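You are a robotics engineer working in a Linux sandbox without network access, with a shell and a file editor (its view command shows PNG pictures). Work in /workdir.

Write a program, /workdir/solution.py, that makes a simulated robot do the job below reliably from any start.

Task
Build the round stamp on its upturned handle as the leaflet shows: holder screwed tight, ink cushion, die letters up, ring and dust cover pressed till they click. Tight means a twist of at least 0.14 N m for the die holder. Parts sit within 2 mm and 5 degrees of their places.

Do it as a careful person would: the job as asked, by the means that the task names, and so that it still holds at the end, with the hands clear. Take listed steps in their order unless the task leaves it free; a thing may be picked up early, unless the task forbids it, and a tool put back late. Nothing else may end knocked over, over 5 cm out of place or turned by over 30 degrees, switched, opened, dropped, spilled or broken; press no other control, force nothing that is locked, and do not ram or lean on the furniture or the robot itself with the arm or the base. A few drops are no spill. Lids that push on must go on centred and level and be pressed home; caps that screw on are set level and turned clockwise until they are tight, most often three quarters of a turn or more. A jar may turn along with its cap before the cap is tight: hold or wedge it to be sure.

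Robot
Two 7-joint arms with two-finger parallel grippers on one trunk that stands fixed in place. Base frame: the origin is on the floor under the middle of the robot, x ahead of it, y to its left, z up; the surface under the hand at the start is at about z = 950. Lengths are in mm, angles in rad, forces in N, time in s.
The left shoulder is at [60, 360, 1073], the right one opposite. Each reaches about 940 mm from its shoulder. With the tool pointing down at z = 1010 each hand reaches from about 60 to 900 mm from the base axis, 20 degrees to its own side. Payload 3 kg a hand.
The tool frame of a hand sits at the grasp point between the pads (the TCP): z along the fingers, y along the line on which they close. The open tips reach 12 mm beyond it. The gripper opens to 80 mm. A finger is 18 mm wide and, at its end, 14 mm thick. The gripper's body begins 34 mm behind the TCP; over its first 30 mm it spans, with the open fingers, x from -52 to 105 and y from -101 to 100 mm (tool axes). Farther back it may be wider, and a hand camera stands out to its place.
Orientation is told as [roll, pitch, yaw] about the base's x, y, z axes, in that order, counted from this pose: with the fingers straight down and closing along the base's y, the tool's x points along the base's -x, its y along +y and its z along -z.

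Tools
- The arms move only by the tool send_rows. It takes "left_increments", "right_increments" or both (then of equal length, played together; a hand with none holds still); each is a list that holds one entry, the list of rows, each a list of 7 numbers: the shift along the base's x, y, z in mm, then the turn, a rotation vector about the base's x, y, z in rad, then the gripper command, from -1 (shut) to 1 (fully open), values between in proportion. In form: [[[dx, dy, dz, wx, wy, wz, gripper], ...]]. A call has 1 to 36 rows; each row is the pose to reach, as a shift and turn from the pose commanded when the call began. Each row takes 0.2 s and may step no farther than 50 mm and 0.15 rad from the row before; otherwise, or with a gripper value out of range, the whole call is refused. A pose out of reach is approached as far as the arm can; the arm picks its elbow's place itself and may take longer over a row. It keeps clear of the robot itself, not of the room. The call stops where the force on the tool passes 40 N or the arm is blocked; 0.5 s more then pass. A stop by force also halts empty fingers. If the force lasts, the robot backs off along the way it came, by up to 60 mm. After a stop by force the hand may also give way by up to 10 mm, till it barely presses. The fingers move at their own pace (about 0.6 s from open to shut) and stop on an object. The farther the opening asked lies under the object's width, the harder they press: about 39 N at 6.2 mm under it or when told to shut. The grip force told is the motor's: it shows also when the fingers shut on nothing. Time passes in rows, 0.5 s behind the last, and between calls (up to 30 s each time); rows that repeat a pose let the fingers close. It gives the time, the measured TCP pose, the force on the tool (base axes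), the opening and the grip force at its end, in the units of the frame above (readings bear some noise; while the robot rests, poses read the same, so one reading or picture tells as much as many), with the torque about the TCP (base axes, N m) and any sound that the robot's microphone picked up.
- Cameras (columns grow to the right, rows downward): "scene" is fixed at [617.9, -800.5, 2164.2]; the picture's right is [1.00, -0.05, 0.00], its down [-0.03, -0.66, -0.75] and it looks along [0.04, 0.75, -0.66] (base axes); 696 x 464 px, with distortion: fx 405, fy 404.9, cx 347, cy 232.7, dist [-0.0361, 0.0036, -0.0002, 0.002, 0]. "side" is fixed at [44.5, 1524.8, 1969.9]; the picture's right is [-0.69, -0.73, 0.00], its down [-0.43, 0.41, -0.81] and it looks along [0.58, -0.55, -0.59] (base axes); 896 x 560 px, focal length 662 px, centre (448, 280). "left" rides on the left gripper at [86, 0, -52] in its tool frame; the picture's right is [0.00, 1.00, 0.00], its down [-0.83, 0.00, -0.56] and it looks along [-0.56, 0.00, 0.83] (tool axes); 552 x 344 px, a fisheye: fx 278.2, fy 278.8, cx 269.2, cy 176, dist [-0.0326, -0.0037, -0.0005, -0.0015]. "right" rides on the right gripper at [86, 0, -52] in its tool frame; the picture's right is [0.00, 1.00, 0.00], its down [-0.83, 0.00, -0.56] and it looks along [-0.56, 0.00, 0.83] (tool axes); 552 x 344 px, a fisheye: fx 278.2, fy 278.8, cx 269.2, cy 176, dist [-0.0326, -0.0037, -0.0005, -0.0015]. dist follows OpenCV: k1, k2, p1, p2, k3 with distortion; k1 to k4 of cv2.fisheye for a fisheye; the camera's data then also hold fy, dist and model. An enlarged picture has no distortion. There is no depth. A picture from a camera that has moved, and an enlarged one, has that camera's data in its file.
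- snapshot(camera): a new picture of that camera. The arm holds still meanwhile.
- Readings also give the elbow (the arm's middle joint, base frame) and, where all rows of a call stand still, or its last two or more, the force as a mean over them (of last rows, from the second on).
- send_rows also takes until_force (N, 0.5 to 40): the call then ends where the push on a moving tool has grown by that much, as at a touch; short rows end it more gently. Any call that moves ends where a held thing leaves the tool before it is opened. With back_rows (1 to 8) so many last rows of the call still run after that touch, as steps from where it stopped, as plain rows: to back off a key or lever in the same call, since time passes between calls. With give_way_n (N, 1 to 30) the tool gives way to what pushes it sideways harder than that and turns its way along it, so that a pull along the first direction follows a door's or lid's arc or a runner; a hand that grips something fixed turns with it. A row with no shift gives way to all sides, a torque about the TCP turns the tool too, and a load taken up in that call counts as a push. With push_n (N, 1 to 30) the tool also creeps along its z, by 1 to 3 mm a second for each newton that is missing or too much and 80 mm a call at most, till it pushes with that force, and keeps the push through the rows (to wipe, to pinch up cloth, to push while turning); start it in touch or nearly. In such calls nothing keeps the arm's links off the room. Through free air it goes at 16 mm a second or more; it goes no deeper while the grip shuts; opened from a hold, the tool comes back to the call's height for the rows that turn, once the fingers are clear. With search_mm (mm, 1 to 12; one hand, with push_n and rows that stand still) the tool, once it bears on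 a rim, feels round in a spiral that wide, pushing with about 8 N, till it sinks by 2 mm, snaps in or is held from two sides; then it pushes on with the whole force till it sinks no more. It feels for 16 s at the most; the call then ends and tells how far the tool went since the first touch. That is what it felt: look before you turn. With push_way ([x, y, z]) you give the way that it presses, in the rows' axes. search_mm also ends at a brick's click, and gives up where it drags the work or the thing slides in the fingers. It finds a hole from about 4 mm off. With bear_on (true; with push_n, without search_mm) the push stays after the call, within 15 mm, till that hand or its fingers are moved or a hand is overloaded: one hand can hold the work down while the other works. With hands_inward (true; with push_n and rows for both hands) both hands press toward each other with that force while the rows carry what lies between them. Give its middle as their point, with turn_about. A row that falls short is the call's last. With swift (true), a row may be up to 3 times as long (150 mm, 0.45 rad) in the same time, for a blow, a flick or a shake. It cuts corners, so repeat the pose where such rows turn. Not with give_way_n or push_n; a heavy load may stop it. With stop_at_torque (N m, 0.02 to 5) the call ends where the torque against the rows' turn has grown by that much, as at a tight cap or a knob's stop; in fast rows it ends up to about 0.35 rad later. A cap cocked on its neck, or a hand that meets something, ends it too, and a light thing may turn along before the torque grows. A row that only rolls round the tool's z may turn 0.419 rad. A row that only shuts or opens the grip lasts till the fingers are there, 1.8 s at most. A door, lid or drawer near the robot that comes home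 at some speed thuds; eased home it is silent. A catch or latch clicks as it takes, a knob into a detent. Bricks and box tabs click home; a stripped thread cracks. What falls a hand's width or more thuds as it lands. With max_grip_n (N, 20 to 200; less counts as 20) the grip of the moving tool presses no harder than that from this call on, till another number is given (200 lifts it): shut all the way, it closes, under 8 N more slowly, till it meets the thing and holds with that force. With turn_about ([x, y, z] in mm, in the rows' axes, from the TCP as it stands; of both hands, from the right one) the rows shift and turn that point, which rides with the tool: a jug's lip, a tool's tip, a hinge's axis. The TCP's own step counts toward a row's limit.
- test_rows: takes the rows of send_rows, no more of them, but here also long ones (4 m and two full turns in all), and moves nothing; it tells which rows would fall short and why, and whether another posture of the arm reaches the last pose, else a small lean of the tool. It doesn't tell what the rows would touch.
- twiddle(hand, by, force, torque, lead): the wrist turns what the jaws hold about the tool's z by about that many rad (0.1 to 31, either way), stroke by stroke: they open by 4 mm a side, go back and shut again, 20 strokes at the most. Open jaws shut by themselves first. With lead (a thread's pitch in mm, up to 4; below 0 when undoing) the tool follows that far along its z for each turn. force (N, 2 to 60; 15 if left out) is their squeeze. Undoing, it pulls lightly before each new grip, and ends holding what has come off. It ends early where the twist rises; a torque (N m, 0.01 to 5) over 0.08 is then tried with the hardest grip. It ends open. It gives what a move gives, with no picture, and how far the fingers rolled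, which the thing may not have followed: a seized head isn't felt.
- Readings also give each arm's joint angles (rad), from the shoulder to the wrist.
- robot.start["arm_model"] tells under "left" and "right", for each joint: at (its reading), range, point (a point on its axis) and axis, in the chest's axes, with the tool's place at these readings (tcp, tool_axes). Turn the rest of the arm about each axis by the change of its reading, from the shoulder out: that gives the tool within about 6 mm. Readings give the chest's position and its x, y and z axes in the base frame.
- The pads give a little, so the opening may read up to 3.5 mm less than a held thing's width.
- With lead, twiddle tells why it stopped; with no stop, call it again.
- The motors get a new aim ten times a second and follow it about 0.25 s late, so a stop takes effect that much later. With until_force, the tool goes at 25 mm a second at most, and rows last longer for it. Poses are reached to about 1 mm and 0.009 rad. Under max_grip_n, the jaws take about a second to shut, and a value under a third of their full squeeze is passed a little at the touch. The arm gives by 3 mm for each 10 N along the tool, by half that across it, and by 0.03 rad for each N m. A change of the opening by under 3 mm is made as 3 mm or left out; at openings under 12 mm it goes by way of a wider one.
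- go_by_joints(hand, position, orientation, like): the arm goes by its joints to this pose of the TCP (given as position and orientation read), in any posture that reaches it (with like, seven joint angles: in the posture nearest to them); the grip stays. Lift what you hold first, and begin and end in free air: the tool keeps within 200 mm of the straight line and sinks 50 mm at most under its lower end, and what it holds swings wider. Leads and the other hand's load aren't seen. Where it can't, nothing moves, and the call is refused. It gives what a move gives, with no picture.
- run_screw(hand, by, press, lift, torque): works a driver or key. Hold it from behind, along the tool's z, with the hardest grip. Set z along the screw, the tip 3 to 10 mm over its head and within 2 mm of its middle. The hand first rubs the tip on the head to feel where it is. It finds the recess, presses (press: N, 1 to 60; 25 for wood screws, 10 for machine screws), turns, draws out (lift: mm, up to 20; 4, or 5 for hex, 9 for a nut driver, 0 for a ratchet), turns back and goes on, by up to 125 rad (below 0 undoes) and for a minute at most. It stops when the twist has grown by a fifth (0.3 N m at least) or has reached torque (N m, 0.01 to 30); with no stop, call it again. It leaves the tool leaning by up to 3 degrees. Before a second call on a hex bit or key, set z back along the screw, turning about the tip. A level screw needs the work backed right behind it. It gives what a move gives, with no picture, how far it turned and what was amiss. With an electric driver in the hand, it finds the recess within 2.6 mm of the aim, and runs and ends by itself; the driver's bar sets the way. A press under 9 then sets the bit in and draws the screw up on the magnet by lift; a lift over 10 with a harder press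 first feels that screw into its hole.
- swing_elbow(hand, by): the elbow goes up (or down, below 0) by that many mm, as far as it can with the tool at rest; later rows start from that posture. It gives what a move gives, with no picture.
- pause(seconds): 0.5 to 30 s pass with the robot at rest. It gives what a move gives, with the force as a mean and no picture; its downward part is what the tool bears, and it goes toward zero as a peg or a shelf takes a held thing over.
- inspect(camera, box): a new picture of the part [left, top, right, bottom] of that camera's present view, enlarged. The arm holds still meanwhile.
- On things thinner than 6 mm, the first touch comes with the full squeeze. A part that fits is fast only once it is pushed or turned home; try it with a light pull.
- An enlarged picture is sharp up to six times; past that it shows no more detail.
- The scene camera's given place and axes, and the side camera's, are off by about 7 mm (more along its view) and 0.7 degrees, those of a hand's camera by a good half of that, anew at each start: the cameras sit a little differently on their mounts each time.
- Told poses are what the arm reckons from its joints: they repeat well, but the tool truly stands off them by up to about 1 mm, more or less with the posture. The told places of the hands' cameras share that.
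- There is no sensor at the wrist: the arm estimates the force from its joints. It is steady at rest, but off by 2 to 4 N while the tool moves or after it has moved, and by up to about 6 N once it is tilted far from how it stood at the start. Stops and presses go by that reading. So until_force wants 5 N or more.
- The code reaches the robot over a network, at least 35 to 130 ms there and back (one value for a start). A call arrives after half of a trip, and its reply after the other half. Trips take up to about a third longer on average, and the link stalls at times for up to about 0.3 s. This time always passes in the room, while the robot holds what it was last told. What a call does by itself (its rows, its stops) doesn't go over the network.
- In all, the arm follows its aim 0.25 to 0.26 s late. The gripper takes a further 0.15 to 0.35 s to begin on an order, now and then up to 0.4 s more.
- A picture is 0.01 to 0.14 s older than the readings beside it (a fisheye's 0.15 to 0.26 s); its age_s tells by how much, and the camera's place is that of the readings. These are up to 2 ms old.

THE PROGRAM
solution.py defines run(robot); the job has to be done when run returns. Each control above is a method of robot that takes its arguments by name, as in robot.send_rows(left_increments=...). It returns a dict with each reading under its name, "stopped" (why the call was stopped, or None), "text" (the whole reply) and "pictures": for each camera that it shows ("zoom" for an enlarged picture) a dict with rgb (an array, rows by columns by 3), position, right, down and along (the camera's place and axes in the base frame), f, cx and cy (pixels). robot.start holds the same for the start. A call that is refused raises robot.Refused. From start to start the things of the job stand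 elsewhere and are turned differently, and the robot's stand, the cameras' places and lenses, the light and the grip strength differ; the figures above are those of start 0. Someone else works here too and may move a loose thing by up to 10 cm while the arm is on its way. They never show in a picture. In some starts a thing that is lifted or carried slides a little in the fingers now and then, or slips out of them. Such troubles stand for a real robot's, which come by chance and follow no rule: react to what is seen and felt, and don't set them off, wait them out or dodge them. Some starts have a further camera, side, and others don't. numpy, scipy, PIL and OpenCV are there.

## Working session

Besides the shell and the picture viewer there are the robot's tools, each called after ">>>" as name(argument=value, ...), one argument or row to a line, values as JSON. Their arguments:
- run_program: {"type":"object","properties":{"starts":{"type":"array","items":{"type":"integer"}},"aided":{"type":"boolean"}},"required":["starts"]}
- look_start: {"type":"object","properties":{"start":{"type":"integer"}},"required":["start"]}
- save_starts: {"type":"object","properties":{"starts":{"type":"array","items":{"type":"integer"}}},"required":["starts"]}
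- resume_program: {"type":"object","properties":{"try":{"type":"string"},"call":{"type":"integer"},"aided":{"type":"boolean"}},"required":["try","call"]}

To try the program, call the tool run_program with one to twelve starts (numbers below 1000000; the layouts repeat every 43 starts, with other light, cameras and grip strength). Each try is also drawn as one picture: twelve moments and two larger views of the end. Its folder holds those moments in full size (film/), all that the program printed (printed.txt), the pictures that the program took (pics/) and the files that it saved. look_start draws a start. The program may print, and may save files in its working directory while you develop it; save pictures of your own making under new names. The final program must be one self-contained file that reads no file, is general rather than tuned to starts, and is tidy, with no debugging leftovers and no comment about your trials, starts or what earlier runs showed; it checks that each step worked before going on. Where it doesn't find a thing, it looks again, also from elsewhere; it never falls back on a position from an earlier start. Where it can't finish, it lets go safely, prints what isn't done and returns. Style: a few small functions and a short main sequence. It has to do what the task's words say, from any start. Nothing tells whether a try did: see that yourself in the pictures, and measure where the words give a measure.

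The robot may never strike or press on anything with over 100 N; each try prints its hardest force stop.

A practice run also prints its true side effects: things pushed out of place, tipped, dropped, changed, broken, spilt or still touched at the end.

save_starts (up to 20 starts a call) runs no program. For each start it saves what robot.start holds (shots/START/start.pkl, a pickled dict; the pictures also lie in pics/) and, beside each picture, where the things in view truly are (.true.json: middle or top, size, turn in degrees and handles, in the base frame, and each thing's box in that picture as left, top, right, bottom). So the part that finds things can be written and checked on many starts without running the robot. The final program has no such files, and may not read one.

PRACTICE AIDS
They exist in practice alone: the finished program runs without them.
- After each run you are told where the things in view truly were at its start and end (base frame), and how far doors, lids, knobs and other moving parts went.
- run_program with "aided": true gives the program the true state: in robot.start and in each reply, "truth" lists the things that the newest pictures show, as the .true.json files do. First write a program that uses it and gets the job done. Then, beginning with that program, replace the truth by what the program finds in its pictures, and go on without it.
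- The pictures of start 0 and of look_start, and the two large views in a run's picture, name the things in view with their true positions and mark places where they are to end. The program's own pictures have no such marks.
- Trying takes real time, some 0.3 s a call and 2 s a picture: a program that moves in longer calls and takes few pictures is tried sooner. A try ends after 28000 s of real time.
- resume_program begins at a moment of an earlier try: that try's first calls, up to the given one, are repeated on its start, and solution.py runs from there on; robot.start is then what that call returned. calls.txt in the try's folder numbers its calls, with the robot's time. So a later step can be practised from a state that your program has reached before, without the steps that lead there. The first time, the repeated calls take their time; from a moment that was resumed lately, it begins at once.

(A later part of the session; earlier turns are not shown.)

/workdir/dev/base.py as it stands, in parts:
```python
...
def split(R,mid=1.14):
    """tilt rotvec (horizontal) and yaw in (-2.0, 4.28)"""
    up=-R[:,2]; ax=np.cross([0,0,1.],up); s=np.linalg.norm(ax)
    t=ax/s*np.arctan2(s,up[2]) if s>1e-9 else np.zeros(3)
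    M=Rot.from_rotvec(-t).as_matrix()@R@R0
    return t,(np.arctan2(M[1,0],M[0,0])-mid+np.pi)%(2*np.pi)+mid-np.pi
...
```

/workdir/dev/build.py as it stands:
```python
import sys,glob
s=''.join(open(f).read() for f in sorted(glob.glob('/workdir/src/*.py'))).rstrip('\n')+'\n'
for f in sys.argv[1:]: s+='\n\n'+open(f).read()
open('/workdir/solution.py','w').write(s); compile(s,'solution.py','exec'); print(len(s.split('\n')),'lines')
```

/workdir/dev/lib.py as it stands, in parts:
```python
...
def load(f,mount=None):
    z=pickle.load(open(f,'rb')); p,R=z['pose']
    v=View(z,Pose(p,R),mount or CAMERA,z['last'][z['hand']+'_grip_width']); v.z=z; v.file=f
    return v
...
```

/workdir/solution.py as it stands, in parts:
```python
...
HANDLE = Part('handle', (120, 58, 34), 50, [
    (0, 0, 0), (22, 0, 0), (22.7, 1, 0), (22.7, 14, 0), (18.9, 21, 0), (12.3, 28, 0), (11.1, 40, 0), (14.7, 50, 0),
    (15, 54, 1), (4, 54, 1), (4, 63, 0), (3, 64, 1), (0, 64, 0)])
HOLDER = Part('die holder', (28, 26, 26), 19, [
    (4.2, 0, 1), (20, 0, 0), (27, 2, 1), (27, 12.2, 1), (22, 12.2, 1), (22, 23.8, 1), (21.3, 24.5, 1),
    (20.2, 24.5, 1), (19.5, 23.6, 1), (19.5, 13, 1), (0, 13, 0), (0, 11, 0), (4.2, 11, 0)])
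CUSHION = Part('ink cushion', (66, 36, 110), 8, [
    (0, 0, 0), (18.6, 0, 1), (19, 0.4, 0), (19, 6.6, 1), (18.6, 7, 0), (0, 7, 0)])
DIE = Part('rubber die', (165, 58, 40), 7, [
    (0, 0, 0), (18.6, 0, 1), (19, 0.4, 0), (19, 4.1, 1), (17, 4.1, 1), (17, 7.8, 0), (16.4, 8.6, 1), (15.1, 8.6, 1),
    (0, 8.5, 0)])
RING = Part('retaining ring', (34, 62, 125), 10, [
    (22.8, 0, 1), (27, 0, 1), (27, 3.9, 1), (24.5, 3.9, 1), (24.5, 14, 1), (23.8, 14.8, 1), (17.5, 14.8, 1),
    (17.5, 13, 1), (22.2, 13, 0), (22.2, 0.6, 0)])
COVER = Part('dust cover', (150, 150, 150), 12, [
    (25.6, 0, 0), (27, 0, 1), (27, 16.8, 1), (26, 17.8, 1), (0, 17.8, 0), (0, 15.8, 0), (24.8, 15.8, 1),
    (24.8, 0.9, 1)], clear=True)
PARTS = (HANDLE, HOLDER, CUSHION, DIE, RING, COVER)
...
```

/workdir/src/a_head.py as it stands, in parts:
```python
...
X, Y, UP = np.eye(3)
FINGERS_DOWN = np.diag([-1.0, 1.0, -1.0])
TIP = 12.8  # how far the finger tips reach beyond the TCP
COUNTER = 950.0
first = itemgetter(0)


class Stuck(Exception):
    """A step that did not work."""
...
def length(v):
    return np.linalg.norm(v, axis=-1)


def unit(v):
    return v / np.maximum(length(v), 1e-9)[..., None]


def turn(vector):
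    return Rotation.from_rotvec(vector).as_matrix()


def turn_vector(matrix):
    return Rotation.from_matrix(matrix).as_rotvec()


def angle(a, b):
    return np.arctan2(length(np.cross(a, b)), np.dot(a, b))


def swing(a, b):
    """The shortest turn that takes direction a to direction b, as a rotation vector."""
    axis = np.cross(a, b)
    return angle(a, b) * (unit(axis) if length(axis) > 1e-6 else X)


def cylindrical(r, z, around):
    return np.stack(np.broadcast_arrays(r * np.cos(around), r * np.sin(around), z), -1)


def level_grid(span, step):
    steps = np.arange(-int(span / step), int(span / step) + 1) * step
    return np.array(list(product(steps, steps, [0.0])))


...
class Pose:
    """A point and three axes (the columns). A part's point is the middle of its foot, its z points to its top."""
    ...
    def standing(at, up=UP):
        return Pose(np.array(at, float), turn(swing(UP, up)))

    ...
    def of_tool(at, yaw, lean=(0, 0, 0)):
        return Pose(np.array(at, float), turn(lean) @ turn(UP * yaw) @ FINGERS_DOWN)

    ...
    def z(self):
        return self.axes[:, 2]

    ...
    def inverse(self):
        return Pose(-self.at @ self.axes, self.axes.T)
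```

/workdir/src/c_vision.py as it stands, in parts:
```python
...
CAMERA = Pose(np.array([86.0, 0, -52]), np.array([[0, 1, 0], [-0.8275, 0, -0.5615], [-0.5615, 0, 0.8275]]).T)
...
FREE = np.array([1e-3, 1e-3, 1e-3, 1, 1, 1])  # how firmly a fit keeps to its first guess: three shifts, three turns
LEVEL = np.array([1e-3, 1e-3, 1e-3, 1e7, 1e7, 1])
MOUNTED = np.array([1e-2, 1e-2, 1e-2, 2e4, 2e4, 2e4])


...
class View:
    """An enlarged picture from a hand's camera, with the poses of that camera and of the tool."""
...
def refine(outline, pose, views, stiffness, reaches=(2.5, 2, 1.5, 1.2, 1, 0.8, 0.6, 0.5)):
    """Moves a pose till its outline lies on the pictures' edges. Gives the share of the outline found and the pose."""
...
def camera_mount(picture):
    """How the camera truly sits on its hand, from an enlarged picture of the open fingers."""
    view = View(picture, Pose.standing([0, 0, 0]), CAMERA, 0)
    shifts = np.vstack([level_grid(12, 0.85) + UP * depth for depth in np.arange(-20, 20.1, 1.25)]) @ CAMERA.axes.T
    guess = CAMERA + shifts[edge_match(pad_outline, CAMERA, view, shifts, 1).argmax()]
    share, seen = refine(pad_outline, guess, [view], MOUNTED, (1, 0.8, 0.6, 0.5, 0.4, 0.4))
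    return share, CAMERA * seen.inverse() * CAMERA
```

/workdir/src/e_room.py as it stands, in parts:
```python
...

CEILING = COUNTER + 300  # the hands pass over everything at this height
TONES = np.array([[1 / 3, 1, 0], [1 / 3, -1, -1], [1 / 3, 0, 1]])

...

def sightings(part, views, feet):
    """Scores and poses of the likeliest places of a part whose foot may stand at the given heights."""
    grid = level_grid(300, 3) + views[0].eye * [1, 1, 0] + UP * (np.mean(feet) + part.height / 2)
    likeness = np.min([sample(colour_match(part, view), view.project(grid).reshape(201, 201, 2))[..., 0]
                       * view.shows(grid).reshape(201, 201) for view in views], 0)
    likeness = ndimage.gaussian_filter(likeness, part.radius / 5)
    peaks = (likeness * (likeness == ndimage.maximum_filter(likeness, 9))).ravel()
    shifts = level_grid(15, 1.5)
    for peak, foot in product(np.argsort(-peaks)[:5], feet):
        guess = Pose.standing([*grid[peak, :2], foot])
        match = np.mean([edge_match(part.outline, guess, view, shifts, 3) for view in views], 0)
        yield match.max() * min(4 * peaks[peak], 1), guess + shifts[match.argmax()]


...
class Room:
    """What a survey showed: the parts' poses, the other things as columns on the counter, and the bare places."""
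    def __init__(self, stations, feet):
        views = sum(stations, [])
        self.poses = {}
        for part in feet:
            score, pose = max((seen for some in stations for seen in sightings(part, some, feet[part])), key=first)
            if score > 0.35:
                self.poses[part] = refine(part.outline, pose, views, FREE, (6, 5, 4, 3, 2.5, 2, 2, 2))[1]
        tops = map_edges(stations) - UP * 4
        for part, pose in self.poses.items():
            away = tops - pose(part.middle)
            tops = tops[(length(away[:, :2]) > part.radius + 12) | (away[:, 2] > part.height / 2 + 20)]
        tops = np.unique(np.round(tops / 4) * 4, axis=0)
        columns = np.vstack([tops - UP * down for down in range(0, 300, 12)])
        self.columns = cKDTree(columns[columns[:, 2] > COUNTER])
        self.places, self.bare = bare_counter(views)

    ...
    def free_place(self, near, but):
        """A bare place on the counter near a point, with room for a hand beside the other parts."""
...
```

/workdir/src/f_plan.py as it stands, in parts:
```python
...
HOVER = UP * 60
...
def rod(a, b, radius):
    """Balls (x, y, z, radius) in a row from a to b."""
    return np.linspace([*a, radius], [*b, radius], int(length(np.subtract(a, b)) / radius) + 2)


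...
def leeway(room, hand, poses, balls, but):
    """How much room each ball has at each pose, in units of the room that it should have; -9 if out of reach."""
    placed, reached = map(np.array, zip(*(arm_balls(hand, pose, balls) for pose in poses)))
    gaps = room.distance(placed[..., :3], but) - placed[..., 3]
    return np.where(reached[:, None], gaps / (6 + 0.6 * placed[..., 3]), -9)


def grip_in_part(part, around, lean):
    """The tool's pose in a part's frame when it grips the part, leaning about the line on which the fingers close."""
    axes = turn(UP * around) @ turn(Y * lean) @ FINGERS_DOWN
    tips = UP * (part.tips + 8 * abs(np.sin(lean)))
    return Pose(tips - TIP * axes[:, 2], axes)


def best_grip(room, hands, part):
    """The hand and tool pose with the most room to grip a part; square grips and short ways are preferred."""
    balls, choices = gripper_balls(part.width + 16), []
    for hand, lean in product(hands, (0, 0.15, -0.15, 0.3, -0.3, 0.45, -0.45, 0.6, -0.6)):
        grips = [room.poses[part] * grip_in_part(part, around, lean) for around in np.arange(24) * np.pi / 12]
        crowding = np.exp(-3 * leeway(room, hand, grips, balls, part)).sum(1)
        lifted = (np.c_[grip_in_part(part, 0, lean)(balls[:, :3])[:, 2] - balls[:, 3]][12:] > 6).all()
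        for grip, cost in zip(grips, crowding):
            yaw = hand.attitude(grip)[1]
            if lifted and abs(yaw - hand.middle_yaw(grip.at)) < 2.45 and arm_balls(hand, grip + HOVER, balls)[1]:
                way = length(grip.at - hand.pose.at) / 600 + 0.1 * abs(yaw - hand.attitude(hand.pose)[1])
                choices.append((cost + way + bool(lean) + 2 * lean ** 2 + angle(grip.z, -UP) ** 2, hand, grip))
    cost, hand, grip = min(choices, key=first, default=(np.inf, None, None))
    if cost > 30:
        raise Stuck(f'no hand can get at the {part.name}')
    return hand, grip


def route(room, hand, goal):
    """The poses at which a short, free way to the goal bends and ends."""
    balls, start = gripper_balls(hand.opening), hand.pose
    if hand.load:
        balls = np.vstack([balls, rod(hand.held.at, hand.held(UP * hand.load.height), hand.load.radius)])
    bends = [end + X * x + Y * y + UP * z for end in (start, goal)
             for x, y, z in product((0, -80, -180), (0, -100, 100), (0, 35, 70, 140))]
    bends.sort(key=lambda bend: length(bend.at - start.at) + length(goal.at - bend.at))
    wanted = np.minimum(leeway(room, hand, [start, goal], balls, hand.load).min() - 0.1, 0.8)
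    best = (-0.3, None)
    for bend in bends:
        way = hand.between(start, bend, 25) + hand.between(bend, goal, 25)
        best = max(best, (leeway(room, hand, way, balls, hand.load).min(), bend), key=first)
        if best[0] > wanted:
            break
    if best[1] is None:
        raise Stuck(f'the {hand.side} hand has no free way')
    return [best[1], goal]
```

```bash
cd /workdir && cat > src/d_hand.py <<'EOF'
# ---------------------------------------------------------------- the hands

class Hand:
    """One arm with its gripper and its camera. load is the part that it carries, held that part's pose in the tool."""

    def __init__(self, robot, side):
        self.robot, self.side, self.reading = robot, side, robot.start
        self.outward = Y if side == 'left' else -Y
        self.shoulder = np.add(robot.start['chest position'], robot.start['arm_model'][side]['point'][1])
        self.home = Pose.of_tool(X * 300 + self.outward * 400 + UP * (CEILING + 35), -self.outward[1] * np.pi / 2)
        self.opening, self.mount, self.load, self.held, self.clicked = 80, None, None, None, False

    def read(self, name):
        return np.array(self.reading[f'{self.side}_{name}'], float)

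    @property
    def pose(self):
        turned = Rotation.from_euler('xyz', self.read('orientation'))
        return Pose(self.read('position'), turned.as_matrix() @ FINGERS_DOWN)

    def middle_yaw(self, at):
        """The yaw at which the wrist stands in the middle of its range when the tool is at this place."""
        away = at - self.shoulder
        return np.arctan2(away[1], away[0]) - 0.82 * self.outward[1]

    def attitude(self, pose):
        """A tool pose's lean (a level rotation vector) and its yaw within the wrist's range."""
        lean = swing(-UP, pose.z)
        ahead = -turn(-lean) @ pose.axes[:, 0]
        middle = self.middle_yaw(pose.at)
        return lean, middle + (np.arctan2(ahead[1], ahead[0]) - middle + np.pi) % (2 * np.pi) - np.pi

    def between(self, start, goal, step=40):
        """Poses along a straight move, with the wrist turning the way that it can."""
        a, b = (np.r_[pose.at, *self.attitude(pose)] for pose in (start, goal))
        count = int(max(length((b - a)[:3]) / step, length((b - a)[3:]) / 0.13)) + 1
        return [Pose.of_tool(c[:3], c[6], c[3:6]) for c in np.linspace(a, b, count + 1)[1:]]

    def holding(self, foot, yaw=None):
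        """The tool pose that holds the load upright with its foot at a point."""
        axes = Pose.of_tool(foot, self.middle_yaw(foot) if yaw is None else yaw).axes
        axes = turn(swing(axes @ self.held.z, UP)) @ axes
        return Pose(foot - axes @ self.held.at, axes)

    def holds_square(self):
        wanted = UP * (TIP + self.load.tips)
        return angle(self.held.z, -UP) < 0.08 and (abs(self.held.at - wanted) < [3, 3, 2]).all()

    def send(self, poses, **options):
        """Plays the poses as rows. Tells why the call was stopped, if it was."""
        here = self.pose
        rows = [np.r_[pose.at - here.at, turn_vector(pose.axes @ here.axes.T), self.opening / 40 - 1].tolist()
                for pose in poses]
        self.reading = self.robot.send_rows(**{f'{self.side}_increments': [rows]}, **options)
        self.clicked |= any(sound in self.reading['text'] for sound in ('snap', 'click'))
        if self.load and self.read('grip_width') < self.load.width - 12:
            part, self.load = self.load, None
            raise Stuck(f'the {part.name} is not in the fingers')
        return self.reading['stopped']

    def play(self, poses, **options):
        """Plays any number of poses and rests at the last. Tells whether it was stopped on the way."""
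        calls = np.array_split(np.array(poses + poses[-1:] * 2), len(poses) // 22 + 1)
        return any(self.send(some, **options) for some in calls)

    def move(self, *goals):
        if self.play([pose for leg in zip((self.pose, *goals), goals) for pose in self.between(*leg)]):
            raise Stuck(f'the {self.side} hand was stopped: {self.reading["stopped"]}')
        if length(self.pose.at - goals[-1].at) > 12:
            raise Stuck(f'the {self.side} hand did not get there')

    def move_exactly(self, goal):
        for _ in range(4):
            self.move(goal)
            if length(self.pose.at - goal.at) < 0.3:
                break

    def feel(self, goal, step=1):
        """Moves slowly toward the goal. Tells whether it met something; it goes on once after a first touch."""
        return all(self.play(self.between(self.pose, goal, step), until_force=force) for force in (6, 7))

    def push(self, force, poses=None):
        self.send(poses or [self.pose] * 12, push_n=force)

    def unload(self):
        for _ in range(4):
            if self.read('ft_force')[2] > 4:
                self.send([self.pose + UP * 0.3 * (self.read('ft_force')[2] - 2)] * 3)

    def set_opening(self, opening):
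        self.opening = opening
        self.send([self.pose] * 6)

    def grip(self, part):
        self.load = part
        self.set_opening(0)
        if self.read('grip_width') > part.width + 2:
            self.release()
            raise Stuck(f'the fingers hold the {part.name} by the wrong place')

    def release(self):
        self.unload()
        self.load = None
        self.set_opening(min(self.read('grip_width') + 16, 80))

    def enlarge(self, box):
        return self.robot.inspect(camera=self.side, box=[int(edge) for edge in box])['pictures']['zoom']

    def picture(self, point, radius):
        """An enlarged picture of what lies within the radius of a point."""
        lens = self.robot.start['pictures'][self.side]
        seen = (self.pose * (self.mount or CAMERA)).inverse()(point)
        middle = [lens['cx'], lens['cy']] + lens['f'] * angle(seen, UP) * unit(seen[:2])
        half, size = max(lens['f'] * np.arctan(radius / length(seen)), 46), np.array(lens['rgb'].shape[1::-1])
        middle = np.clip(middle, 0, size)
        return self.enlarge(np.r_[np.maximum(middle - half, 0), np.minimum(middle + half, size)])

    def view(self, picture, tool=None):
        return View(picture, tool or self.pose, self.mount, self.read('grip_width'))

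    def calibrate(self):
        """Finds how the camera sits from the open fingers, over other ground if they are not made out at first."""
        for _ in range(4):
            share, self.mount = camera_mount(self.picture(self.pose(UP * 3), 72))
            if share > 0.75:
                return
            self.mount = None
            self.move(self.pose + (X - self.outward) * 30)
        raise Stuck(f'the {self.side} camera does not make out its fingers')

    def look_for(self, part, guess, level=False):
        """The pose of a part that lies about where it is guessed to be."""
        middle = guess(part.middle)
        view = self.view(self.picture(middle, max(part.radius, part.height / 2) + 20))
        guesses = [Pose.standing(middle - up * part.height / 2, up) for up in ([UP] if level else TILTS)]
        shifts = np.vstack([level_grid(12, 1) + unit(middle - view.eye) * depth for depth in (-8, -4, 0, 4, 8)])
        share, pose = fit(part.outline, guesses, shifts, view, LEVEL if level else FREE)
        if share < 0.42:
            raise Stuck(f'the {part.name} is not where it was')
        if angle(pose.z, UP) < 0.07:
            pose = refine(part.outline, Pose.standing(pose.at), [view], LEVEL, (1, 0.8, 0.6, 0.5))[1]
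        return pose

    def check_hold(self):
        """Sees how the load really sits in the fingers."""
        part, middle = self.load, self.held(self.load.middle)
        view = self.view(self.picture(self.pose(middle), max(part.radius, part.height / 2) + 14), ORIGIN)
        axes = [turn(Y * tilt) @ unit(self.held.z * [1, 0, 1]) for tilt in np.arange(-3, 4) * 0.13]
        guesses = [Pose.standing(middle * [1, 0, 1] - up * part.height / 2, up) for up in axes]
        share, self.held = fit(part.outline, guesses, level_grid(9, 0.75)[:, [0, 2, 1]], view, PINCHED)
        if share < 0.35:
            self.held = guesses[3]
            raise Stuck(f'the {part.name} is not made out in the fingers')


EOF
python3 - <<'EOF'
p='/workdir/src/a_head.py'; s=open(p).read()
s=s.replace("COUNTER = 950.0\n","COUNTER = 950.0\nCEILING = COUNTER + 300  # the hands pass over everything at this height\n")
s=s.rstrip('\n')+"\n\n\nORIGIN = Pose.standing([0, 0, 0])\n\n\n"
open(p,'w').write(s)
p='/workdir/src/c_vision.py'; s=open(p).read()
s=s.replace("Pose.standing([0, 0, 0]), CAMERA, 0)","ORIGIN, CAMERA, 0)")
s=s.replace("MOUNTED = np.array([1e-2, 1e-2, 1e-2, 2e4, 2e4, 2e4])\n","""PINCHED = np.array([1e-3, 1e-3, 1e-3, 1e5, 1, 1e3])
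MOUNTED = np.array([1e-2, 1e-2, 1e-2, 2e4, 2e4, 2e4])
TILTS = [cylindrical(np.sin(tilt), np.cos(tilt), 2 * np.pi * k / count)
         for tilt, count in ((0, 1), (0.17, 6), (0.34, 12)) for k in range(count)]
""")
open(p,'w').write(s)
p='/workdir/src/e_room.py'; s=open(p).read()
s=s.replace("CEILING = COUNTER + 300  # the hands pass over everything at this height\n","")
s=s.replace('''def sightings(part, views, feet):
    """Scores and poses of the likeliest places of a part whose foot may stand at the given heights."""
    grid = level_grid(300, 3) + views[0].eye * [1, 1, 0] + UP * (np.mean(feet) + part.height / 2)''','''def sightings(part, views, foot):
    """Scores and poses of the likeliest places of a part whose foot stands at about the given height."""
    grid = level_grid(300, 3) + views[0].eye * [1, 1, 0] + UP * (foot + part.height / 2)''')
s=s.replace('''    for peak, foot in product(np.argsort(-peaks)[:5], feet):
        guess = Pose.standing([*grid[peak, :2], foot])''','''    for peak, higher in product(np.argsort(-peaks)[:5], (-10, 0, 10)):
        guess = Pose.standing([*grid[peak, :2], foot + higher])''')
s=s.replace('''            score, pose = max((seen for some in stations for seen in sightings(part, some, feet[part])), key=first)
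''','''            score, pose = max((seen for some, foot in product(stations, feet[part])
                               for seen in sightings(part, some, foot)), key=first)
''')
open(p,'w').write(s)
p='/workdir/src/f_plan.py'; s=open(p).read()
s=s.replace("(0, 0.15, -0.15, 0.3, -0.3, 0.45, -0.45, 0.6, -0.6)","np.arange(-3, 5) * 0.15")
s=s.replace("        lifted = (np.c_[grip_in_part(part, 0, lean)(balls[:, :3])[:, 2] - balls[:, 3]][12:] > 6).all()\n","").replace("if lifted and abs","if abs")
s=s.replace('''        balls = np.vstack([balls, rod(hand.held.at, hand.held(UP * hand.load.height), hand.load.radius)])
''','''        rim = hand.held(cylindrical(hand.load.radius - 8, 8, np.arange(8) * np.pi / 4))
        balls = np.vstack([balls, np.c_[rim, np.full(8, 8)]])
''')
s=s.replace('''    wanted = np.minimum(leeway(room, hand, [start, goal], balls, hand.load).min() - 0.1, 0.8)
    best = (-0.3, None)
''','''    wanted = np.minimum(leeway(room, hand, [start, goal], balls, hand.load).min(0) - 0.2, 1.8).clip(-1)
    best = (-1, None)
''')
s=s.replace('''(leeway(room, hand, way, balls, hand.load).min(), bend), key=first)
        if best[0] > wanted:''','''((leeway(room, hand, way, balls, hand.load) - wanted).min(), bend), key=first)
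        if best[0] > 0:''')
open(p,'w').write(s)
EOF
cat > src/g_job.py <<'EOF'
# ---------------------------------------------------------------- the job

STATIONS = {'right': ((380, 100), (600, 120)), 'left': ((400, 170), (600, 210))}  # ahead and outward
RIM = HOLDER.seat + HOLDER.height
ON_STUD = 59  # how high the holder's foot sits before it is turned


class Job:
    """The hands, the room and the stamp so far: the parts that are built in, and where its foot stands."""

    def __init__(self, robot):
        self.hands = [Hand(robot, 'right'), Hand(robot, 'left')]
        self.room, self.built, self.stamp, self.surveys = None, [], None, 0

    @property
    def top(self):
        """The uppermost of the large parts that are built in."""
        return [part for part in self.built if part.radius > 20][-1]

    def note_stamp(self, foot):
        self.stamp = foot
        self.room.poses.update({part: Pose.standing(foot + UP * part.seat) for part in self.built})

    def park(self, hand):
        if length(hand.pose.at - hand.home.at) > 20:
            hand.move(*(route(self.room, hand, hand.home) if self.room else [hand.rise(), hand.home]))

    def travel(self, hand, goal):
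        self.park(self.hands[hand is self.hands[0]])
        hand.move(*route(self.room, hand, goal))

    def photograph(self, hand):
        """Four views from the corners of each of a hand's stations, which lie elsewhere in each survey."""
        stations, aside = [], cylindrical(30 * bool(self.surveys), 0, 2.4 * self.surveys)
        for ahead, out in STATIONS[hand.side]:
            stations.append([])
            for x, y in ((0, 0), (0, 60), (60, 60), (60, 0)):
                at = X * (ahead + x) + hand.outward * (out + y) + UP * (CEILING + 20) + aside
                hand.move(Pose.of_tool(at, np.pi, -0.55 * Y))
                if not hand.mount:
                    hand.calibrate()
                stations[-1].append(hand.view(hand.enlarge([40, 0, 500, 344])))
        hand.move(hand.home)
        return stations

    def survey(self):
        for hand in self.hands:
            self.park(hand)
            hand.set_opening(80)
        stations = [station for hand in self.hands for station in self.photograph(hand)]
        self.surveys += 1
        feet = {part: [COUNTER + 10] for part in PARTS if part not in self.built}
        if self.built:
            feet[self.top] = [COUNTER + self.top.seat]
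        self.room = Room(stations, feet)
        if self.built:
            self.note_stamp(np.r_[self.where(self.top).at[:2], COUNTER])

    def where(self, part):
        if part not in self.room.poses:
            raise Stuck(f'the {part.name} is nowhere to be seen')
        return self.room.poses[part]

    def line_up(self, part):
        """Brings a hand over a part and looks at it closely. Gives that hand and its grip."""
        self.where(part)
        hand, grip = best_grip(self.room, self.hands, part)
        for _ in range(4):
            hand.opening = part.width + 16
            self.travel(hand, grip + HOVER)
            self.room.poses[part] = hand.look_for(part, self.where(part), level=part is HANDLE)
            looked = hand.pose
            hand, grip = best_grip(self.room, self.hands, part)
            if length((grip + HOVER).at - looked.at) < 25 and length(turn_vector(grip.axes @ looked.axes.T)) < 0.45:
                return hand, grip
        raise Stuck(f'no steady view of the {part.name}')

    def take(self, part):
        hand, grip = self.line_up(part)
        hand.move_exactly(grip + UP * (part.height - part.tips + 12))
        if hand.feel(grip, 3) and length(hand.pose.at - grip.at) > 2.5:
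            raise Stuck(f'the fingers met something beside the {part.name}')
        hand.move_exactly(grip)
        hand.grip(part)
        hand.held = grip.inverse() * self.room.poses.pop(part)
        hand.move(grip + UP * 45)
        return hand

    def put_down(self, hand, near):
        part, place = hand.load, self.room.free_place(near, None)
        self.travel(hand, hand.holding(place + UP * 35))
        hand.check_hold()
        hand.move(hand.holding(place + UP * 8))
        if not hand.feel(hand.holding(place - UP * 6)):
            raise Stuck(f'the {part.name} did not meet the counter')
        hand.release()
        hand.move(hand.pose + HOVER)
        self.room.poses[part] = Pose.standing(place)

    def bring(self, part):
        """Holds a part square, just over the stamp; where the grip is askew, it is set down and taken anew."""
        for _ in range(4):
            hand = self.take(part)
            above = UP * (max(done.seat + done.height for done in self.built) + 6)
            if hand.holds_square():
                over = hand.holding(self.stamp + above + UP * 10)
                self.travel(hand, over + -55 * over.axes[:, 0])
                hand.check_hold()
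            if hand.holds_square():
                self.note_stamp(hand.look_for(self.top, self.where(self.top), level=True).at - UP * self.top.seat)
                hand.move_exactly(hand.holding(self.stamp + above))
                return hand
            self.put_down(hand, self.stamp + hand.outward * 210)
        raise Stuck(f'the {part.name} will not sit square in the fingers')

    def lower(self, hand, deepest):
        """Lowers the load on the stamp. Tells how high over the stamp's foot it comes to rest."""
        hand.feel(hand.holding(self.stamp + UP * (deepest - 3)))
        return (hand.pose * hand.held).at[2] - self.stamp[2]

    def let_go(self, hand):
        hand.release()
        hand.move(hand.pose + UP * 40)

    def stand_handle(self, part):
        hand = self.take(part)
        self.put_down(hand, np.array([350, -50, COUNTER]))
        self.stamp = hand.look_for(part, self.where(part), level=True).at

    def screw_on(self, part):
        hand = self.bring(part)
        if self.lower(hand, ON_STUD) > ON_STUD + 2.5:
            raise Stuck('the die holder is not on the stud')
        middle = hand.middle_yaw(self.stamp)
        for stroke, force in enumerate([15] * 7 + [30]):
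            if stroke:
                hand.release()
                hand.move(Pose.of_tool(hand.pose.at, middle + 2.35))
                hand.grip(part)
            foot = (hand.pose * hand.held).at
            hand.push(force)
            here, yaw = hand.pose, hand.attitude(hand.pose)[1]
            foot = (here * hand.held).at
            hand.push(force, [hand.holding(foot, a) for a in np.linspace(yaw, middle - 2.35, 37)[1:]])
        self.let_go(hand)

    def lay_in(self, part):
        hand = self.bring(part)
        self.lower(hand, RIM - part.tips)
        hand.move(hand.pose + UP * 0.7)
        self.let_go(hand)
        hand.set_opening(0)
        hand.move(Pose.of_tool(self.stamp + UP * (RIM + 12 + TIP), hand.middle_yaw(self.stamp)))
        hand.feel(Pose.of_tool(self.stamp + UP * (part.seat + part.height - 3 + TIP), hand.middle_yaw(self.stamp)))
        hand.move(hand.pose + UP * 50)

    def press_on(self, part):
        hand = self.bring(part)
        hand.clicked = False
        self.lower(hand, part.seat)
        hand.push(28)
        hand.unload()
        self.let_go(hand)
        if not hand.clicked:
            raise Stuck(f'the {part.name} did not click')


def run(robot):
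    job = Job(robot)
    job.survey()
    steps = [(job.stand_handle, HANDLE), (job.screw_on, HOLDER), (job.lay_in, CUSHION), (job.lay_in, DIE),
             (job.press_on, RING), (job.press_on, COVER)]
    for step, part in steps:
        step(part)
        job.built.append(part)
        job.note_stamp(job.stamp)
    for hand in job.hands:
        job.park(hand)
EOF
python3 - <<'EOF'
p='/workdir/src/d_hand.py'; s=open(p).read()
s=s.replace('''    def holding(self''','''    def rise(self):
        return self.pose + UP * (self.home.at[2] - self.pose.at[2])

    def holding(self''')
open(p,'w').write(s)
EOF
cat > dev/x_log.py <<'EOF'
import pickle, time, functools
np.set_printoptions(precision=2, suppress=True, linewidth=220)
TRUTH = {}
LONG = {'handle': 'stamp handle', 'die holder': 'die holder', 'ink cushion': 'ink cushion', 'rubber die': 'rubber die', 'retaining ring': 'retaining ring', 'dust cover': 'dust cover'}
COUNT = [0]
LAST = {}
def wrap(cls, name, after):
    f = getattr(cls, name)
    @functools.wraps(f)
    def g(*a, **k):
        try: r = f(*a, **k)
        except Stuck as e:
            after(e, *a, **k); raise
        after(r, *a, **k); return r
    setattr(cls, name, g)
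def _enlarge(self, box):
    rep = self.robot.inspect(camera=self.side, box=[int(e) for e in box])
    for t in rep.get('truth') or []: TRUTH[t['name']] = t
    LAST['pic'] = rep['pictures']['zoom']; COUNT[0] += 1
    return rep['pictures']['zoom']
Hand.enlarge = _enlarge
def keep(h, kind, part, guess, res):
    pic = LAST['pic']; m = h.mount or CAMERA
    pickle.dump(dict(kind=kind, part=part.name, side=h.side, pic={k: pic[k] for k in ('rgb', 'f', 'cx', 'cy')}, at=h.pose.at, axes=h.pose.axes, mount=(m.at, m.axes), opening=float(h.read('grip_width')),
        guess=(guess.at, guess.axes) if guess else None, res=(res.at, res.axes) if isinstance(res, Pose) else None, truth=dict(TRUTH)), open(f'{COUNT[0]:03d}_{kind}_{part.name.split()[-1]}.pkl', 'wb'))
def err(part, pose):
    t = TRUTH.get(LONG[part.name])
    return f"err={pose(part.middle) - t['centre']} ttilt={t['tilt']} tyaw={t['yaw']}" if t else ''
_fit = fit
def fit(*a):
    r = _fit(*a); LAST['share'] = r[0]; return r
def T(h): return f"{h.reading['t']:6.1f} {h.side[0]}"
def _look(r, h, part, guess, level=False):
    keep(h, 'look', part, guess, r)
    print(T(h), f'#{COUNT[0]} look', part.name, f"share={LAST['share']:.2f}", r if isinstance(r, Stuck) else f"at={r.at} d={r(part.middle)-guess(part.middle)} tilt={np.degrees(angle(r.z, UP)):.1f} {err(part, r)}")
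wrap(Hand, 'look_for', _look)
def _hold(r, h):
    keep(h, 'hold', h.load, None, h.held)
    print(T(h), f'#{COUNT[0]} hold', h.load.name, f"share={LAST['share']:.2f} off={h.held.at-UP*(TIP+h.load.tips)} tilt={np.degrees(h.held.z[:2])} w={h.read('grip_width')} {err(h.load, h.pose*h.held)}", r or '')
wrap(Hand, 'check_hold', _hold)
def _send(r, h, poses, **o):
    extra = [l for l in h.reading['text'].split('\n') if l.startswith(('heard', 'out of'))]
    if o or r or extra:
        print(T(h), '  send', len(poses), o, 'p', h.pose.at, f"yaw={h.attitude(h.pose)[1]:.2f}", 'F', h.read('ft_force'), 'Tz', h.read('torque')[2], 'w', h.read('grip_width'), 'STOP ' + str(r)[:28] if r else '', extra or '')
wrap(Hand, 'send', _send)
wrap(Hand, 'grip', lambda r, h, part: print(T(h), 'grip', part.name, h.pose.at, 'lean', h.attitude(h.pose)[0][:2], f"yaw={h.attitude(h.pose)[1]:.2f}", 'w', h.read('grip_width'), 'F', h.read('ft_force'), r or ''))
wrap(Hand, 'move_exactly', lambda r, h, goal: length(h.pose.at - goal.at) > 0.3 and print(T(h), '  inexact', h.pose.at - goal.at))
wrap(Job, 'lower', lambda r, j, h, d: print(T(h), 'lower', r, 'wanted', d, 'off', h.load and ((h.pose*h.held).at-j.stamp)[:2]))
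wrap(Job, 'survey', lambda r, j: print('survey', r or '', {p.name: v.at.round() for p, v in j.room.poses.items()} if j.room else None))
EOF
python3 dev/t11.py 2>&1 | grep -v "cushion\|die  " | head -50; python3 dev/build.py dev/x_log.py
```

```text
runs/024_start16 48366 [314. -36. 950.] 0.0
   handle          left  [ 619.  296. 1005.] lean [0. 0.] yaw 0.79 rel 0.0 lee 0.96 30 0.2 in [ 300.  400. 1285.] out [ 539.  196. 1080.] 0.2 0.2
   die holder      left  [526. 161. 985.] lean [0. 0.] yaw -2.36 rel 0.0 lee 1.84 14 0.0 in [ 300.  400. 1285.] out [ 446.   61. 1060.] 0.2 0.2
   retaining ring  left  [677.  55. 977.] lean [0. 0.] yaw -1.57 rel 0.0 lee 1.25 0 0.1 in [ 300.  400. 1285.] out [ 677.   55. 1017.] 0.2 0.2
   dust cover      right [705. -33. 978.] lean [0.08 0.13] yaw 0.77 rel 0.15 lee 0.81 6 0.2 in [ 300. -400. 1285.] out [ 705.  -33. 1018.] 0.2 0.2
runs/024_start2 54565 [314. -52. 950.] 0.0
   handle          left  [ 582.  164. 1005.] lean [0. 0.] yaw -1.57 rel 0.0 lee 3.33 31 0.0 in [ 300.  400. 1285.] out [ 402.   64. 1045.] 0.3 0.3
   die holder      left  [616.  19. 985.] lean [0. 0.] yaw -1.57 rel 0.0 lee 1.44 6 0.0 in [ 300.  400. 1285.] out [ 536.   19. 1060.] 0.1 0.2
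   retaining ring  left  [709.  -1. 977.] lean [-0.17  0.11] yaw -1.57 rel 0.0 lee 0.84 6 0.2 in [ 300.  400. 1285.] out [ 709.   -1. 1017.] 0.1 0.1
   dust cover      right [ 687. -130.  979.] lean [0. 0.] yaw 1.57 rel 0.0 lee 1.44 0 0.0 in [ 300. -400. 1285.] out [ 687. -130. 1019.] 0.2 0.2
runs/024_start21 70578 [318. -52. 950.] 0.0
   handle          left  [ 621.   43. 1005.] lean [0. 0.] yaw -1.57 rel 0.0 lee 1.58 31 0.0 in [ 300.  400. 1285.] out [ 541.   43. 1045.] 0.2 0.2
   die holder      right [522. -21. 982.] lean [-0.19 -0.06] yaw 1.31 rel 0.0 lee 1.28 0 0.1 in [ 300. -400. 1285.] out [ 442.  -21. 1057.] 0.1 0.2
   retaining ring  right [709. -38. 974.] lean [-0.1   0.16] yaw 0.79 rel 0.0 lee 0.82 6 0.2 in [ 300. -400. 1285.] out [ 709.  -38. 1014.] 0.2 0.2
   dust cover      right [ 664. -195.  979.] lean [0. 0.] yaw 2.62 rel 0.0 lee 1.34 6 0.0 in [ 300. -400. 1285.] out [ 664. -195. 1019.] 0.1 0.2
runs/024_start27 37153 [446. -52. 950.] 0.0
   handle          left  [ 739.  212. 1005.] lean [0. 0.] yaw -1.57 rel 0.0 lee 1.47 20 0.0 in [ 300.  400. 1285.] out [ 659.  112. 1080.] 0.2 0.2
   die holder      left  [723. 134. 982.] lean [-0.31  0.03] yaw -1.57 rel 0.0 lee 1.62 0 0.0 in [ 300.  400. 1285.] out [ 643.   34. 1057.] 0.2 0.2
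   retaining ring  left  [858.  98. 979.] lean [-0.01 -0.36] yaw -3.14 rel 0.6 lee 1.27 0 0.1 in [ 300.  400. 1285.] out [ 678.   -2. 1054.] 0.2 0.2
   dust cover      right [ 794. -102.  980.] lean [ 0.13 -0.08] yaw 1.05 rel 0.15 lee 1.42 6 0.0 in [ 300. -400. 1285.] out [ 614. -102. 1055.] 0.1 0.2
runs/024_start30 66892 [314. -52. 950.] 0.0
   handle          left  [ 600.  164. 1005.] lean [0. 0.] yaw -1.57 rel 0.0 lee 1.57 20 0.0 in [ 300.  400. 1285.] out [ 420.   64. 1045.] 0.2 0.2
   die holder      right [ 710. -156.  982.] lean [-0.02  0.01] yaw 1.05 rel 0.0 lee 0.98 0 0.1 in [ 300. -400. 1285.] out [ 630. -156. 1057.] 0.2 0.2
   retaining ring  left  [715.  72. 975.] lean [-0.04  0.06] yaw -1.31 rel 0.0 lee 0.83 0 0.2 in [ 300.  400. 1285.] out [ 715.   72. 1015.] 0.1 0.2
   dust cover      right [691. -33. 979.] lean [0. 0.] yaw 2.09 rel 0.0 lee 1.44 0 0.0 in [ 300. -400. 1285.] out [ 691.  -33. 1019.] 0.1 0.2
runs/024_start34 35671 [398. -52. 950.] 0.0
   handle          left  [ 687.  253. 1005.] lean [0. 0.] yaw -1.31 rel 0.0 lee 0.93 31 0.1 in [ 607.  253. 1100.] out [ 607.  153. 1080.] 0.2 0.3
   die holder      left  [640. 133. 985.] lean [0. 0.] yaw -1.05 rel 0.0 lee 1.73 12 0.0 in [ 300.  400. 1285.] out [ 460.   33. 1060.] 0.2 0.2
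   retaining ring  left  [786. 161. 977.] lean [0. 0.] yaw -1.05 rel 0.0 lee 1.09 6 0.1 in [ 300.  400. 1285.] out [ 786.  161. 1017.] 0.1 0.1
   dust cover      left  [810.  35. 977.] lean [-0.09 -0.22] yaw -0.79 rel 0.0 lee 0.92 6 0.1 in [ 300.  400. 1285.] out [ 810.   35. 1017.] 0.1 0.1
runs/024_start40 57497 [350. -52. 950.] 0.0
   handle          left  [ 682.  165. 1005.] lean [0. 0.] yaw 1.31 rel 0.0 lee 0.58 35 0.5 in [ 300.  400. 1285.] out [ 502.   65. 1080.] 0.1 0.2
   die holder      right [ 747. -184.  982.] lean [0.27 0.03] yaw -1.31 rel 0.0 lee 0.46 30 0.4 in [ 300. -400. 1285.] out [ 567.  -84. 1057.] 0.1 0.2
   retaining ring  left  [703.  30. 977.] lean [0. 0.] yaw -1.05 rel 0.0 lee 1.23 0 0.1 in [ 300.  400. 1285.] out [ 703.   30. 1017.] 0.1 0.2
   dust cover      left  [573.  85. 974.] lean [-0.11 -0.14] yaw -0.26 rel 0.0 lee 0.73 0 0.2 in [ 300.  400. 1285.] out [ 493.  -15. 1084.] 0.1 0.2
runs/024_start9 39035 [398. -52. 950.] 0.0
   handle          left  [ 718.  211. 1005.] lean [0. 0.] yaw -1.57 rel 0.0 lee 1.88 31 0.0 in [ 300.  400. 1285.] out [ 638.  111. 1080.] 0.2 0.2
   die holder      right [753. -11. 986.] lean [ 0.15 -0.  ] yaw 1.57 rel 0.15 lee 1.27 6 0.1 in [ 300. -400. 1285.] out [ 573.  -11. 1061.] 0.1 0.2
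   retaining ring  left  [802.  99. 978.] lean [ 0.01 -0.09] yaw -2.88 rel 0.3 lee 0.93 0 0.1 in [ 300.  400. 1285.] out [ 802.   99. 1018.] 0.1 0.1
   dust cover      right [ 742. -112.  979.] lean [0. 0.] yaw 1.05 rel 0.0 lee 1.28 6 0.1 in [ 300. -400. 1285.] out [ 742. -112. 1019.] 0.1 0.2
906 lines
```

>>> run_program(
  starts=[37,27],
  aided=true,
)

```text
start 37: the program crashed; ended at 193 s after 96 calls; force stops 0; side effects: none; picture: runs/025_start37/film.png
truly, at the start (base frame, mm): stamp handle middle [589.0, 132.0, 982.0], turned -75.0 degrees; ink cushion middle [585.0, -83.0, 973.0], turned -91.0 degrees; rubber die middle [584.0, -163.0, 974.0], turned -91.0 degrees; die holder middle [583.0, 17.0, 971.0], turned 80.0 degrees; retaining ring middle [665.0, -11.0, 966.0], turned -142.0 degrees; dust cover middle [692.0, -133.0, 968.0], turned 26.0 degrees; round stamp leaflet middle [670.0, 393.0, 1083.0], turned -93.0 degrees; invoice book middle [478.0, 200.0, 954.0], turned -90.0 degrees; copia fiel stamp middle [458.0, -100.0, 980.0], turned -90.0 degrees; ink pad middle [470.0, -230.0, 957.0], turned -90.0 degrees; pagado stamp middle [458.0, 0.0, 980.0], turned -90.0 degrees; red jar lid middle [915.0, 184.0, 1124.0], turned -90.0 degrees; order book middle [478.0, 400.0, 954.0], turned -90.0 degrees; highlighter middle [887.0, 174.0, 1051.0], turned 19.0 degrees; stamp parts board middle [625.0, -84.0, 960.0], turned -91.0 degrees; highlighter middle [895.0, 206.0, 1038.0], turned -48.0 degrees
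truly, at the end (base frame, mm): stamp handle middle [318.0, -52.0, 982.0], turned -98.0 degrees; ink cushion middle [585.0, -83.0, 973.0], turned -91.0 degrees; rubber die middle [584.0, -163.0, 974.0], turned -91.0 degrees; die holder middle [318.0, -52.0, 1020.0], turned 36.0 degrees; retaining ring middle [665.0, -11.0, 966.0], turned -142.0 degrees; dust cover middle [692.0, -133.0, 968.0], turned 26.0 degrees; copia fiel stamp middle [458.0, -100.0, 980.0], turned -90.0 degrees; pagado stamp middle [458.0, 0.0, 980.0], turned -90.0 degrees; ink pad middle [470.0, -230.0, 957.0], turned -90.0 degrees; invoice book middle [478.0, 200.0, 954.0], turned -90.0 degrees; stamp parts board middle [625.0, -84.0, 960.0], turned -91.0 degrees
truly, parts that move: tape dispenser roll turns from 0 (shut) to 360 (open) degrees: 0 at the start, 0 to 0 on the way, 0 at the end
stopped in row 6 (left hand) 
 107.8 l #21 look handle share=0.82 at=[318.28 -52.32 950.22] d=[ 0.28 -0.32  0.22] tilt=0.0 err=[ 0.28 -0.32  0.22] ttilt=0 tyaw=-90.0
 111.1 l #22 look die holder share=0.83 at=[582.74  16.51 958.98] d=[-0.94 -0.9  -0.09] tilt=0.0 err=[-0.26 -0.49  0.23] ttilt=0 tyaw=80.0
 116.6 l   inexact [-0.34 -0.01 -0.28]
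 119.2 l   send 10 {'until_force': 6} p [583.3  16.1 985.8] yaw=-1.83 F [0.2 0.4 0.8] Tz -0.01 w 59.7  
 123.9 l   inexact [-0.04  0.09  0.52]
 126.2 l grip die holder [582.7  16.6 985.8] lean [-0. -0.] yaw=-1.83 w 42.9 F [-0.4  0.8  0.2] 
 130.4 l #23 hold die holder share=0.87 off=[0.23 0.08 0.39] tilt=[-0.05  0.01] w=42.9 err=[-0.07 -0.71 -0.14] ttilt=0 tyaw=80.0 
 130.4 l #24 look handle share=0.88 at=[318.26 -52.29 950.4 ] d=[-0.02  0.03  0.18] tilt=0.0 err=[ 0.26 -0.29  0.4 ] ttilt=0 tyaw=-90.0
 136.8 l   send 16 {'until_force': 6} p [ 318.   -52.7 1035.8] yaw=-1.83 F [-0.9  0.1  1.1] Tz -0.03 w 42.9 STOP stopped in row 15 (left hand 
 138.3 l   send 5 {'until_force': 7} p [ 318.1  -52.7 1035.8] yaw=-1.83 F [-1.6  1.7  7.6] Tz -0.03 w 42.9  
 138.3 l lower 58.71150028810655 wanted 59 off [ 0.02 -0.22]
 141.3 l   send 12 {'push_n': 15} p [ 318.3  -53.1 1035.8] yaw=-1.83 F [-1.2  1.7 15. ] Tz -0.01 w 42.9  
 149.2 l   send 36 {'push_n': 15} p [ 319.   -53.1 1035.2] yaw=-4.18 F [-1.4  3.9 15.7] Tz -0.18 w 42.9  
 165.0 l grip die holder [ 318.2  -52.5 1033.4] lean [ 0. -0.] yaw=0.52 w 42.9 F [0.1 0.7 0.1] 
 168.0 l   send 12 {'push_n': 15} p [ 318.7  -53.1 1033.3] yaw=0.52 F [-2.2  4.6 15. ] Tz -0.32 w 42.9  
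 175.8 l   send 36 {'push_n': 15} p [ 318.6  -54.4 1032.5] yaw=-4.18 F [ 0.6 -2.1 14.6] Tz -0.23 w 42.9  
 193.4 l grip die holder [ 317.4  -51.9 1029.7] lean [0. 0.] yaw=0.51 w 68.2 F [-0.4  2.1  0. ] the fingers hold the die holder by the wrong place
Traceback (most recent call last):
  File "solution.py", line 850, in run
    step(part)
    ~~~~^^^^^^
  File "solution.py", line 815, in screw_on
    hand.grip(part)
    ~~~~~~~~~^^^^^^
  File "solution.py", line 867, in g
    try: r = f(*a, **k)
             ~^^^^^^^^^
  File "solution.py", line 421, in grip
    raise Stuck(f'the fingers hold the {part.name} by the wrong place')
<run_path>.Stuck: the fingers hold the die holder by the wrong place

start 27: the program crashed; ended at 120 s after 63 calls; force stops 0; side effects: none; picture: runs/025_start27/film.png
truly, at the start (base frame, mm): stamp handle middle [739.0, 212.0, 982.0], turned -86.0 degrees; ink cushion middle [725.0, 0.0, 973.0], turned -90.0 degrees; rubber die middle [725.0, -80.0, 974.0], turned -90.0 degrees; die holder middle [723.0, 130.0, 969.0], turned 166.0 degrees; retaining ring middle [862.0, 98.0, 964.0], turned -13.0 degrees; dust cover middle [795.0, -100.0, 968.0], turned 82.0 degrees; invoice book middle [628.0, 300.0, 954.0], turned -90.0 degrees; ink pad middle [620.0, -130.0, 957.0], turned -90.0 degrees; order book middle [628.0, 500.0, 954.0], turned -90.0 degrees; copia fiel stamp middle [608.0, 0.0, 980.0], turned -90.0 degrees; tape dispenser middle [896.0, -220.0, 989.0], turned -94.0 degrees; tape dispenser roll middle [940.0, -224.0, 1022.0], turned to 0.0 degrees (shut 0.0, open 360.0); pagado stamp middle [608.0, 100.0, 980.0], turned -90.0 degrees; stamp parts board middle [765.0, 0.0, 960.0], turned -90.0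 degrees; round stamp leaflet middle [868.0, 474.0, 1083.0], turned -89.0 degrees; pink counter display middle [1054.0, -211.0, 1092.0], turned -90.0 degrees
truly, at the end (base frame, mm): stamp handle middle [445.0, -52.0, 982.0], turned -89.0 degrees; ink cushion middle [725.0, 0.0, 973.0], turned -90.0 degrees; rubber die middle [725.0, -80.0, 974.0], turned -90.0 degrees; die holder middle [672.0, 167.0, 962.0], turned 176.0 degrees; retaining ring middle [862.0, 98.0, 964.0], turned -13.0 degrees; dust cover middle [795.0, -100.0, 968.0], turned 82.0 degrees; pagado stamp middle [608.0, 100.0, 980.0], turned -90.0 degrees; stamp parts board middle [765.0, 0.0, 960.0], turned -90.0 degrees; copia fiel stamp middle [608.0, 0.0, 980.0], turned -90.0 degrees; invoice book middle [628.0, 300.0, 954.0], turned -90.0 degrees; ink pad middle [620.0, -130.0, 957.0], turned -90.0 degrees; white pen box middle [1050.0, 144.0, 1037.0], turned -90.0 degrees; fineliner middle [1056.0, 136.0, 1045.0], turned -90.0 degrees; fineliner middle [1056.0, 152.0, 1045.0], turned -90.0 degrees; fineliner middle [1056.0, 120.0, 1045.0], turned -90.0 degrees; fineliner middle [1056.0, 168.0, 1045.0], turned -90.0 degrees
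truly, parts that move: tape dispenser roll turns from 0 (shut) to 360 (open) degrees: 0 at the start, 0 to 0 on the way, 0 at the end
survey  {'handle': array([740., 214., 945.]), 'die holder': array([723., 128., 952.]), 'ink cushion': array([725.,   1., 964.]), 'rubber die': array([725., -80., 967.]), 'retaining ring': array([861.,  99., 951.]), 'dust cover': array([ 796., -101.,  954.])}
  84.8 l #19 look handle share=0.81 at=[739.54 212.61 950.38] d=[ 0.27 -1.16  5.47] tilt=0.0 err=[0.54 0.61 0.38] ttilt=0 tyaw=-86.0
  93.5 l   send 14 {'until_force': 6} p [ 739.6  213.1 1005.8] yaw=-1.57 F [-0.3  0.   0.5] Tz 0.07 w 45.8  
  98.5 l   inexact [-0.64 -0.11  0.52]
 100.8 l grip handle [ 739.   212.6 1005.7] lean [0. 0.] yaw=-1.57 w 28.3 F [ 0.5  0.  -1. ] 
 105.4 l #20 hold handle share=0.87 off=[-0.34  0.32  0.69] tilt=[ 0.33 -0.03] w=28.3 err=[ 0.39 -0.49  0.11] ttilt=1 tyaw=-89.0 
 110.0 l   send 17 {'until_force': 6} p [ 446.   -52.6 1005.8] yaw=-1.64 F [-0.8  0.8  0.7] Tz -0.05 w 28.3 STOP stopped in row 12 (left hand 
 111.9 l   send 9 {'until_force': 7} p [ 445.8  -52.2 1005.7] yaw=-1.64 F [-0.7  0.5  0. ] Tz 0.17 w 28.3 STOP stopped in row 6 (left hand) 
 115.5 l #21 look handle share=0.83 at=[445.37 -52.5  950.01] d=[-0.63 -0.5   0.01] tilt=0.0 err=[ 0.37 -0.5   0.01] ttilt=0 tyaw=-89.0
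 119.3 l #22 look die holder share=0.21 the die holder is not where it was
Traceback (most recent call last):
  File "solution.py", line 850, in run
    step(part)
    ~~~~^^^^^^
  File "solution.py", line 807, in screw_on
    hand = self.bring(part)
  File "solution.py", line 779, in bring
    hand = self.take(part)
  File "solution.py", line 755, in take
    hand, grip = self.line_up(part)
                 ~~~~~~~~~~~~^^^^^^
  File "solution.py", line 747, in line_up
    self.room.poses[part] = hand.look_for(part, self.where(part), level=part is HANDLE)
                            ~~~~~~~~~~~~~^^^^^^^^^^^^^^^^^^^^^^^^^^^^^^^^^^^^^^^^^^^^^^
  File "solution.py", line 867, in g
    try: r = f(*a, **k)
             ~^^^^^^^^^
  File "solution.py", line 461, in look_for
    raise Stuck(f'the {part.name} is not where it was')
<run_path>.Stuck: the die holder is not where it was
```

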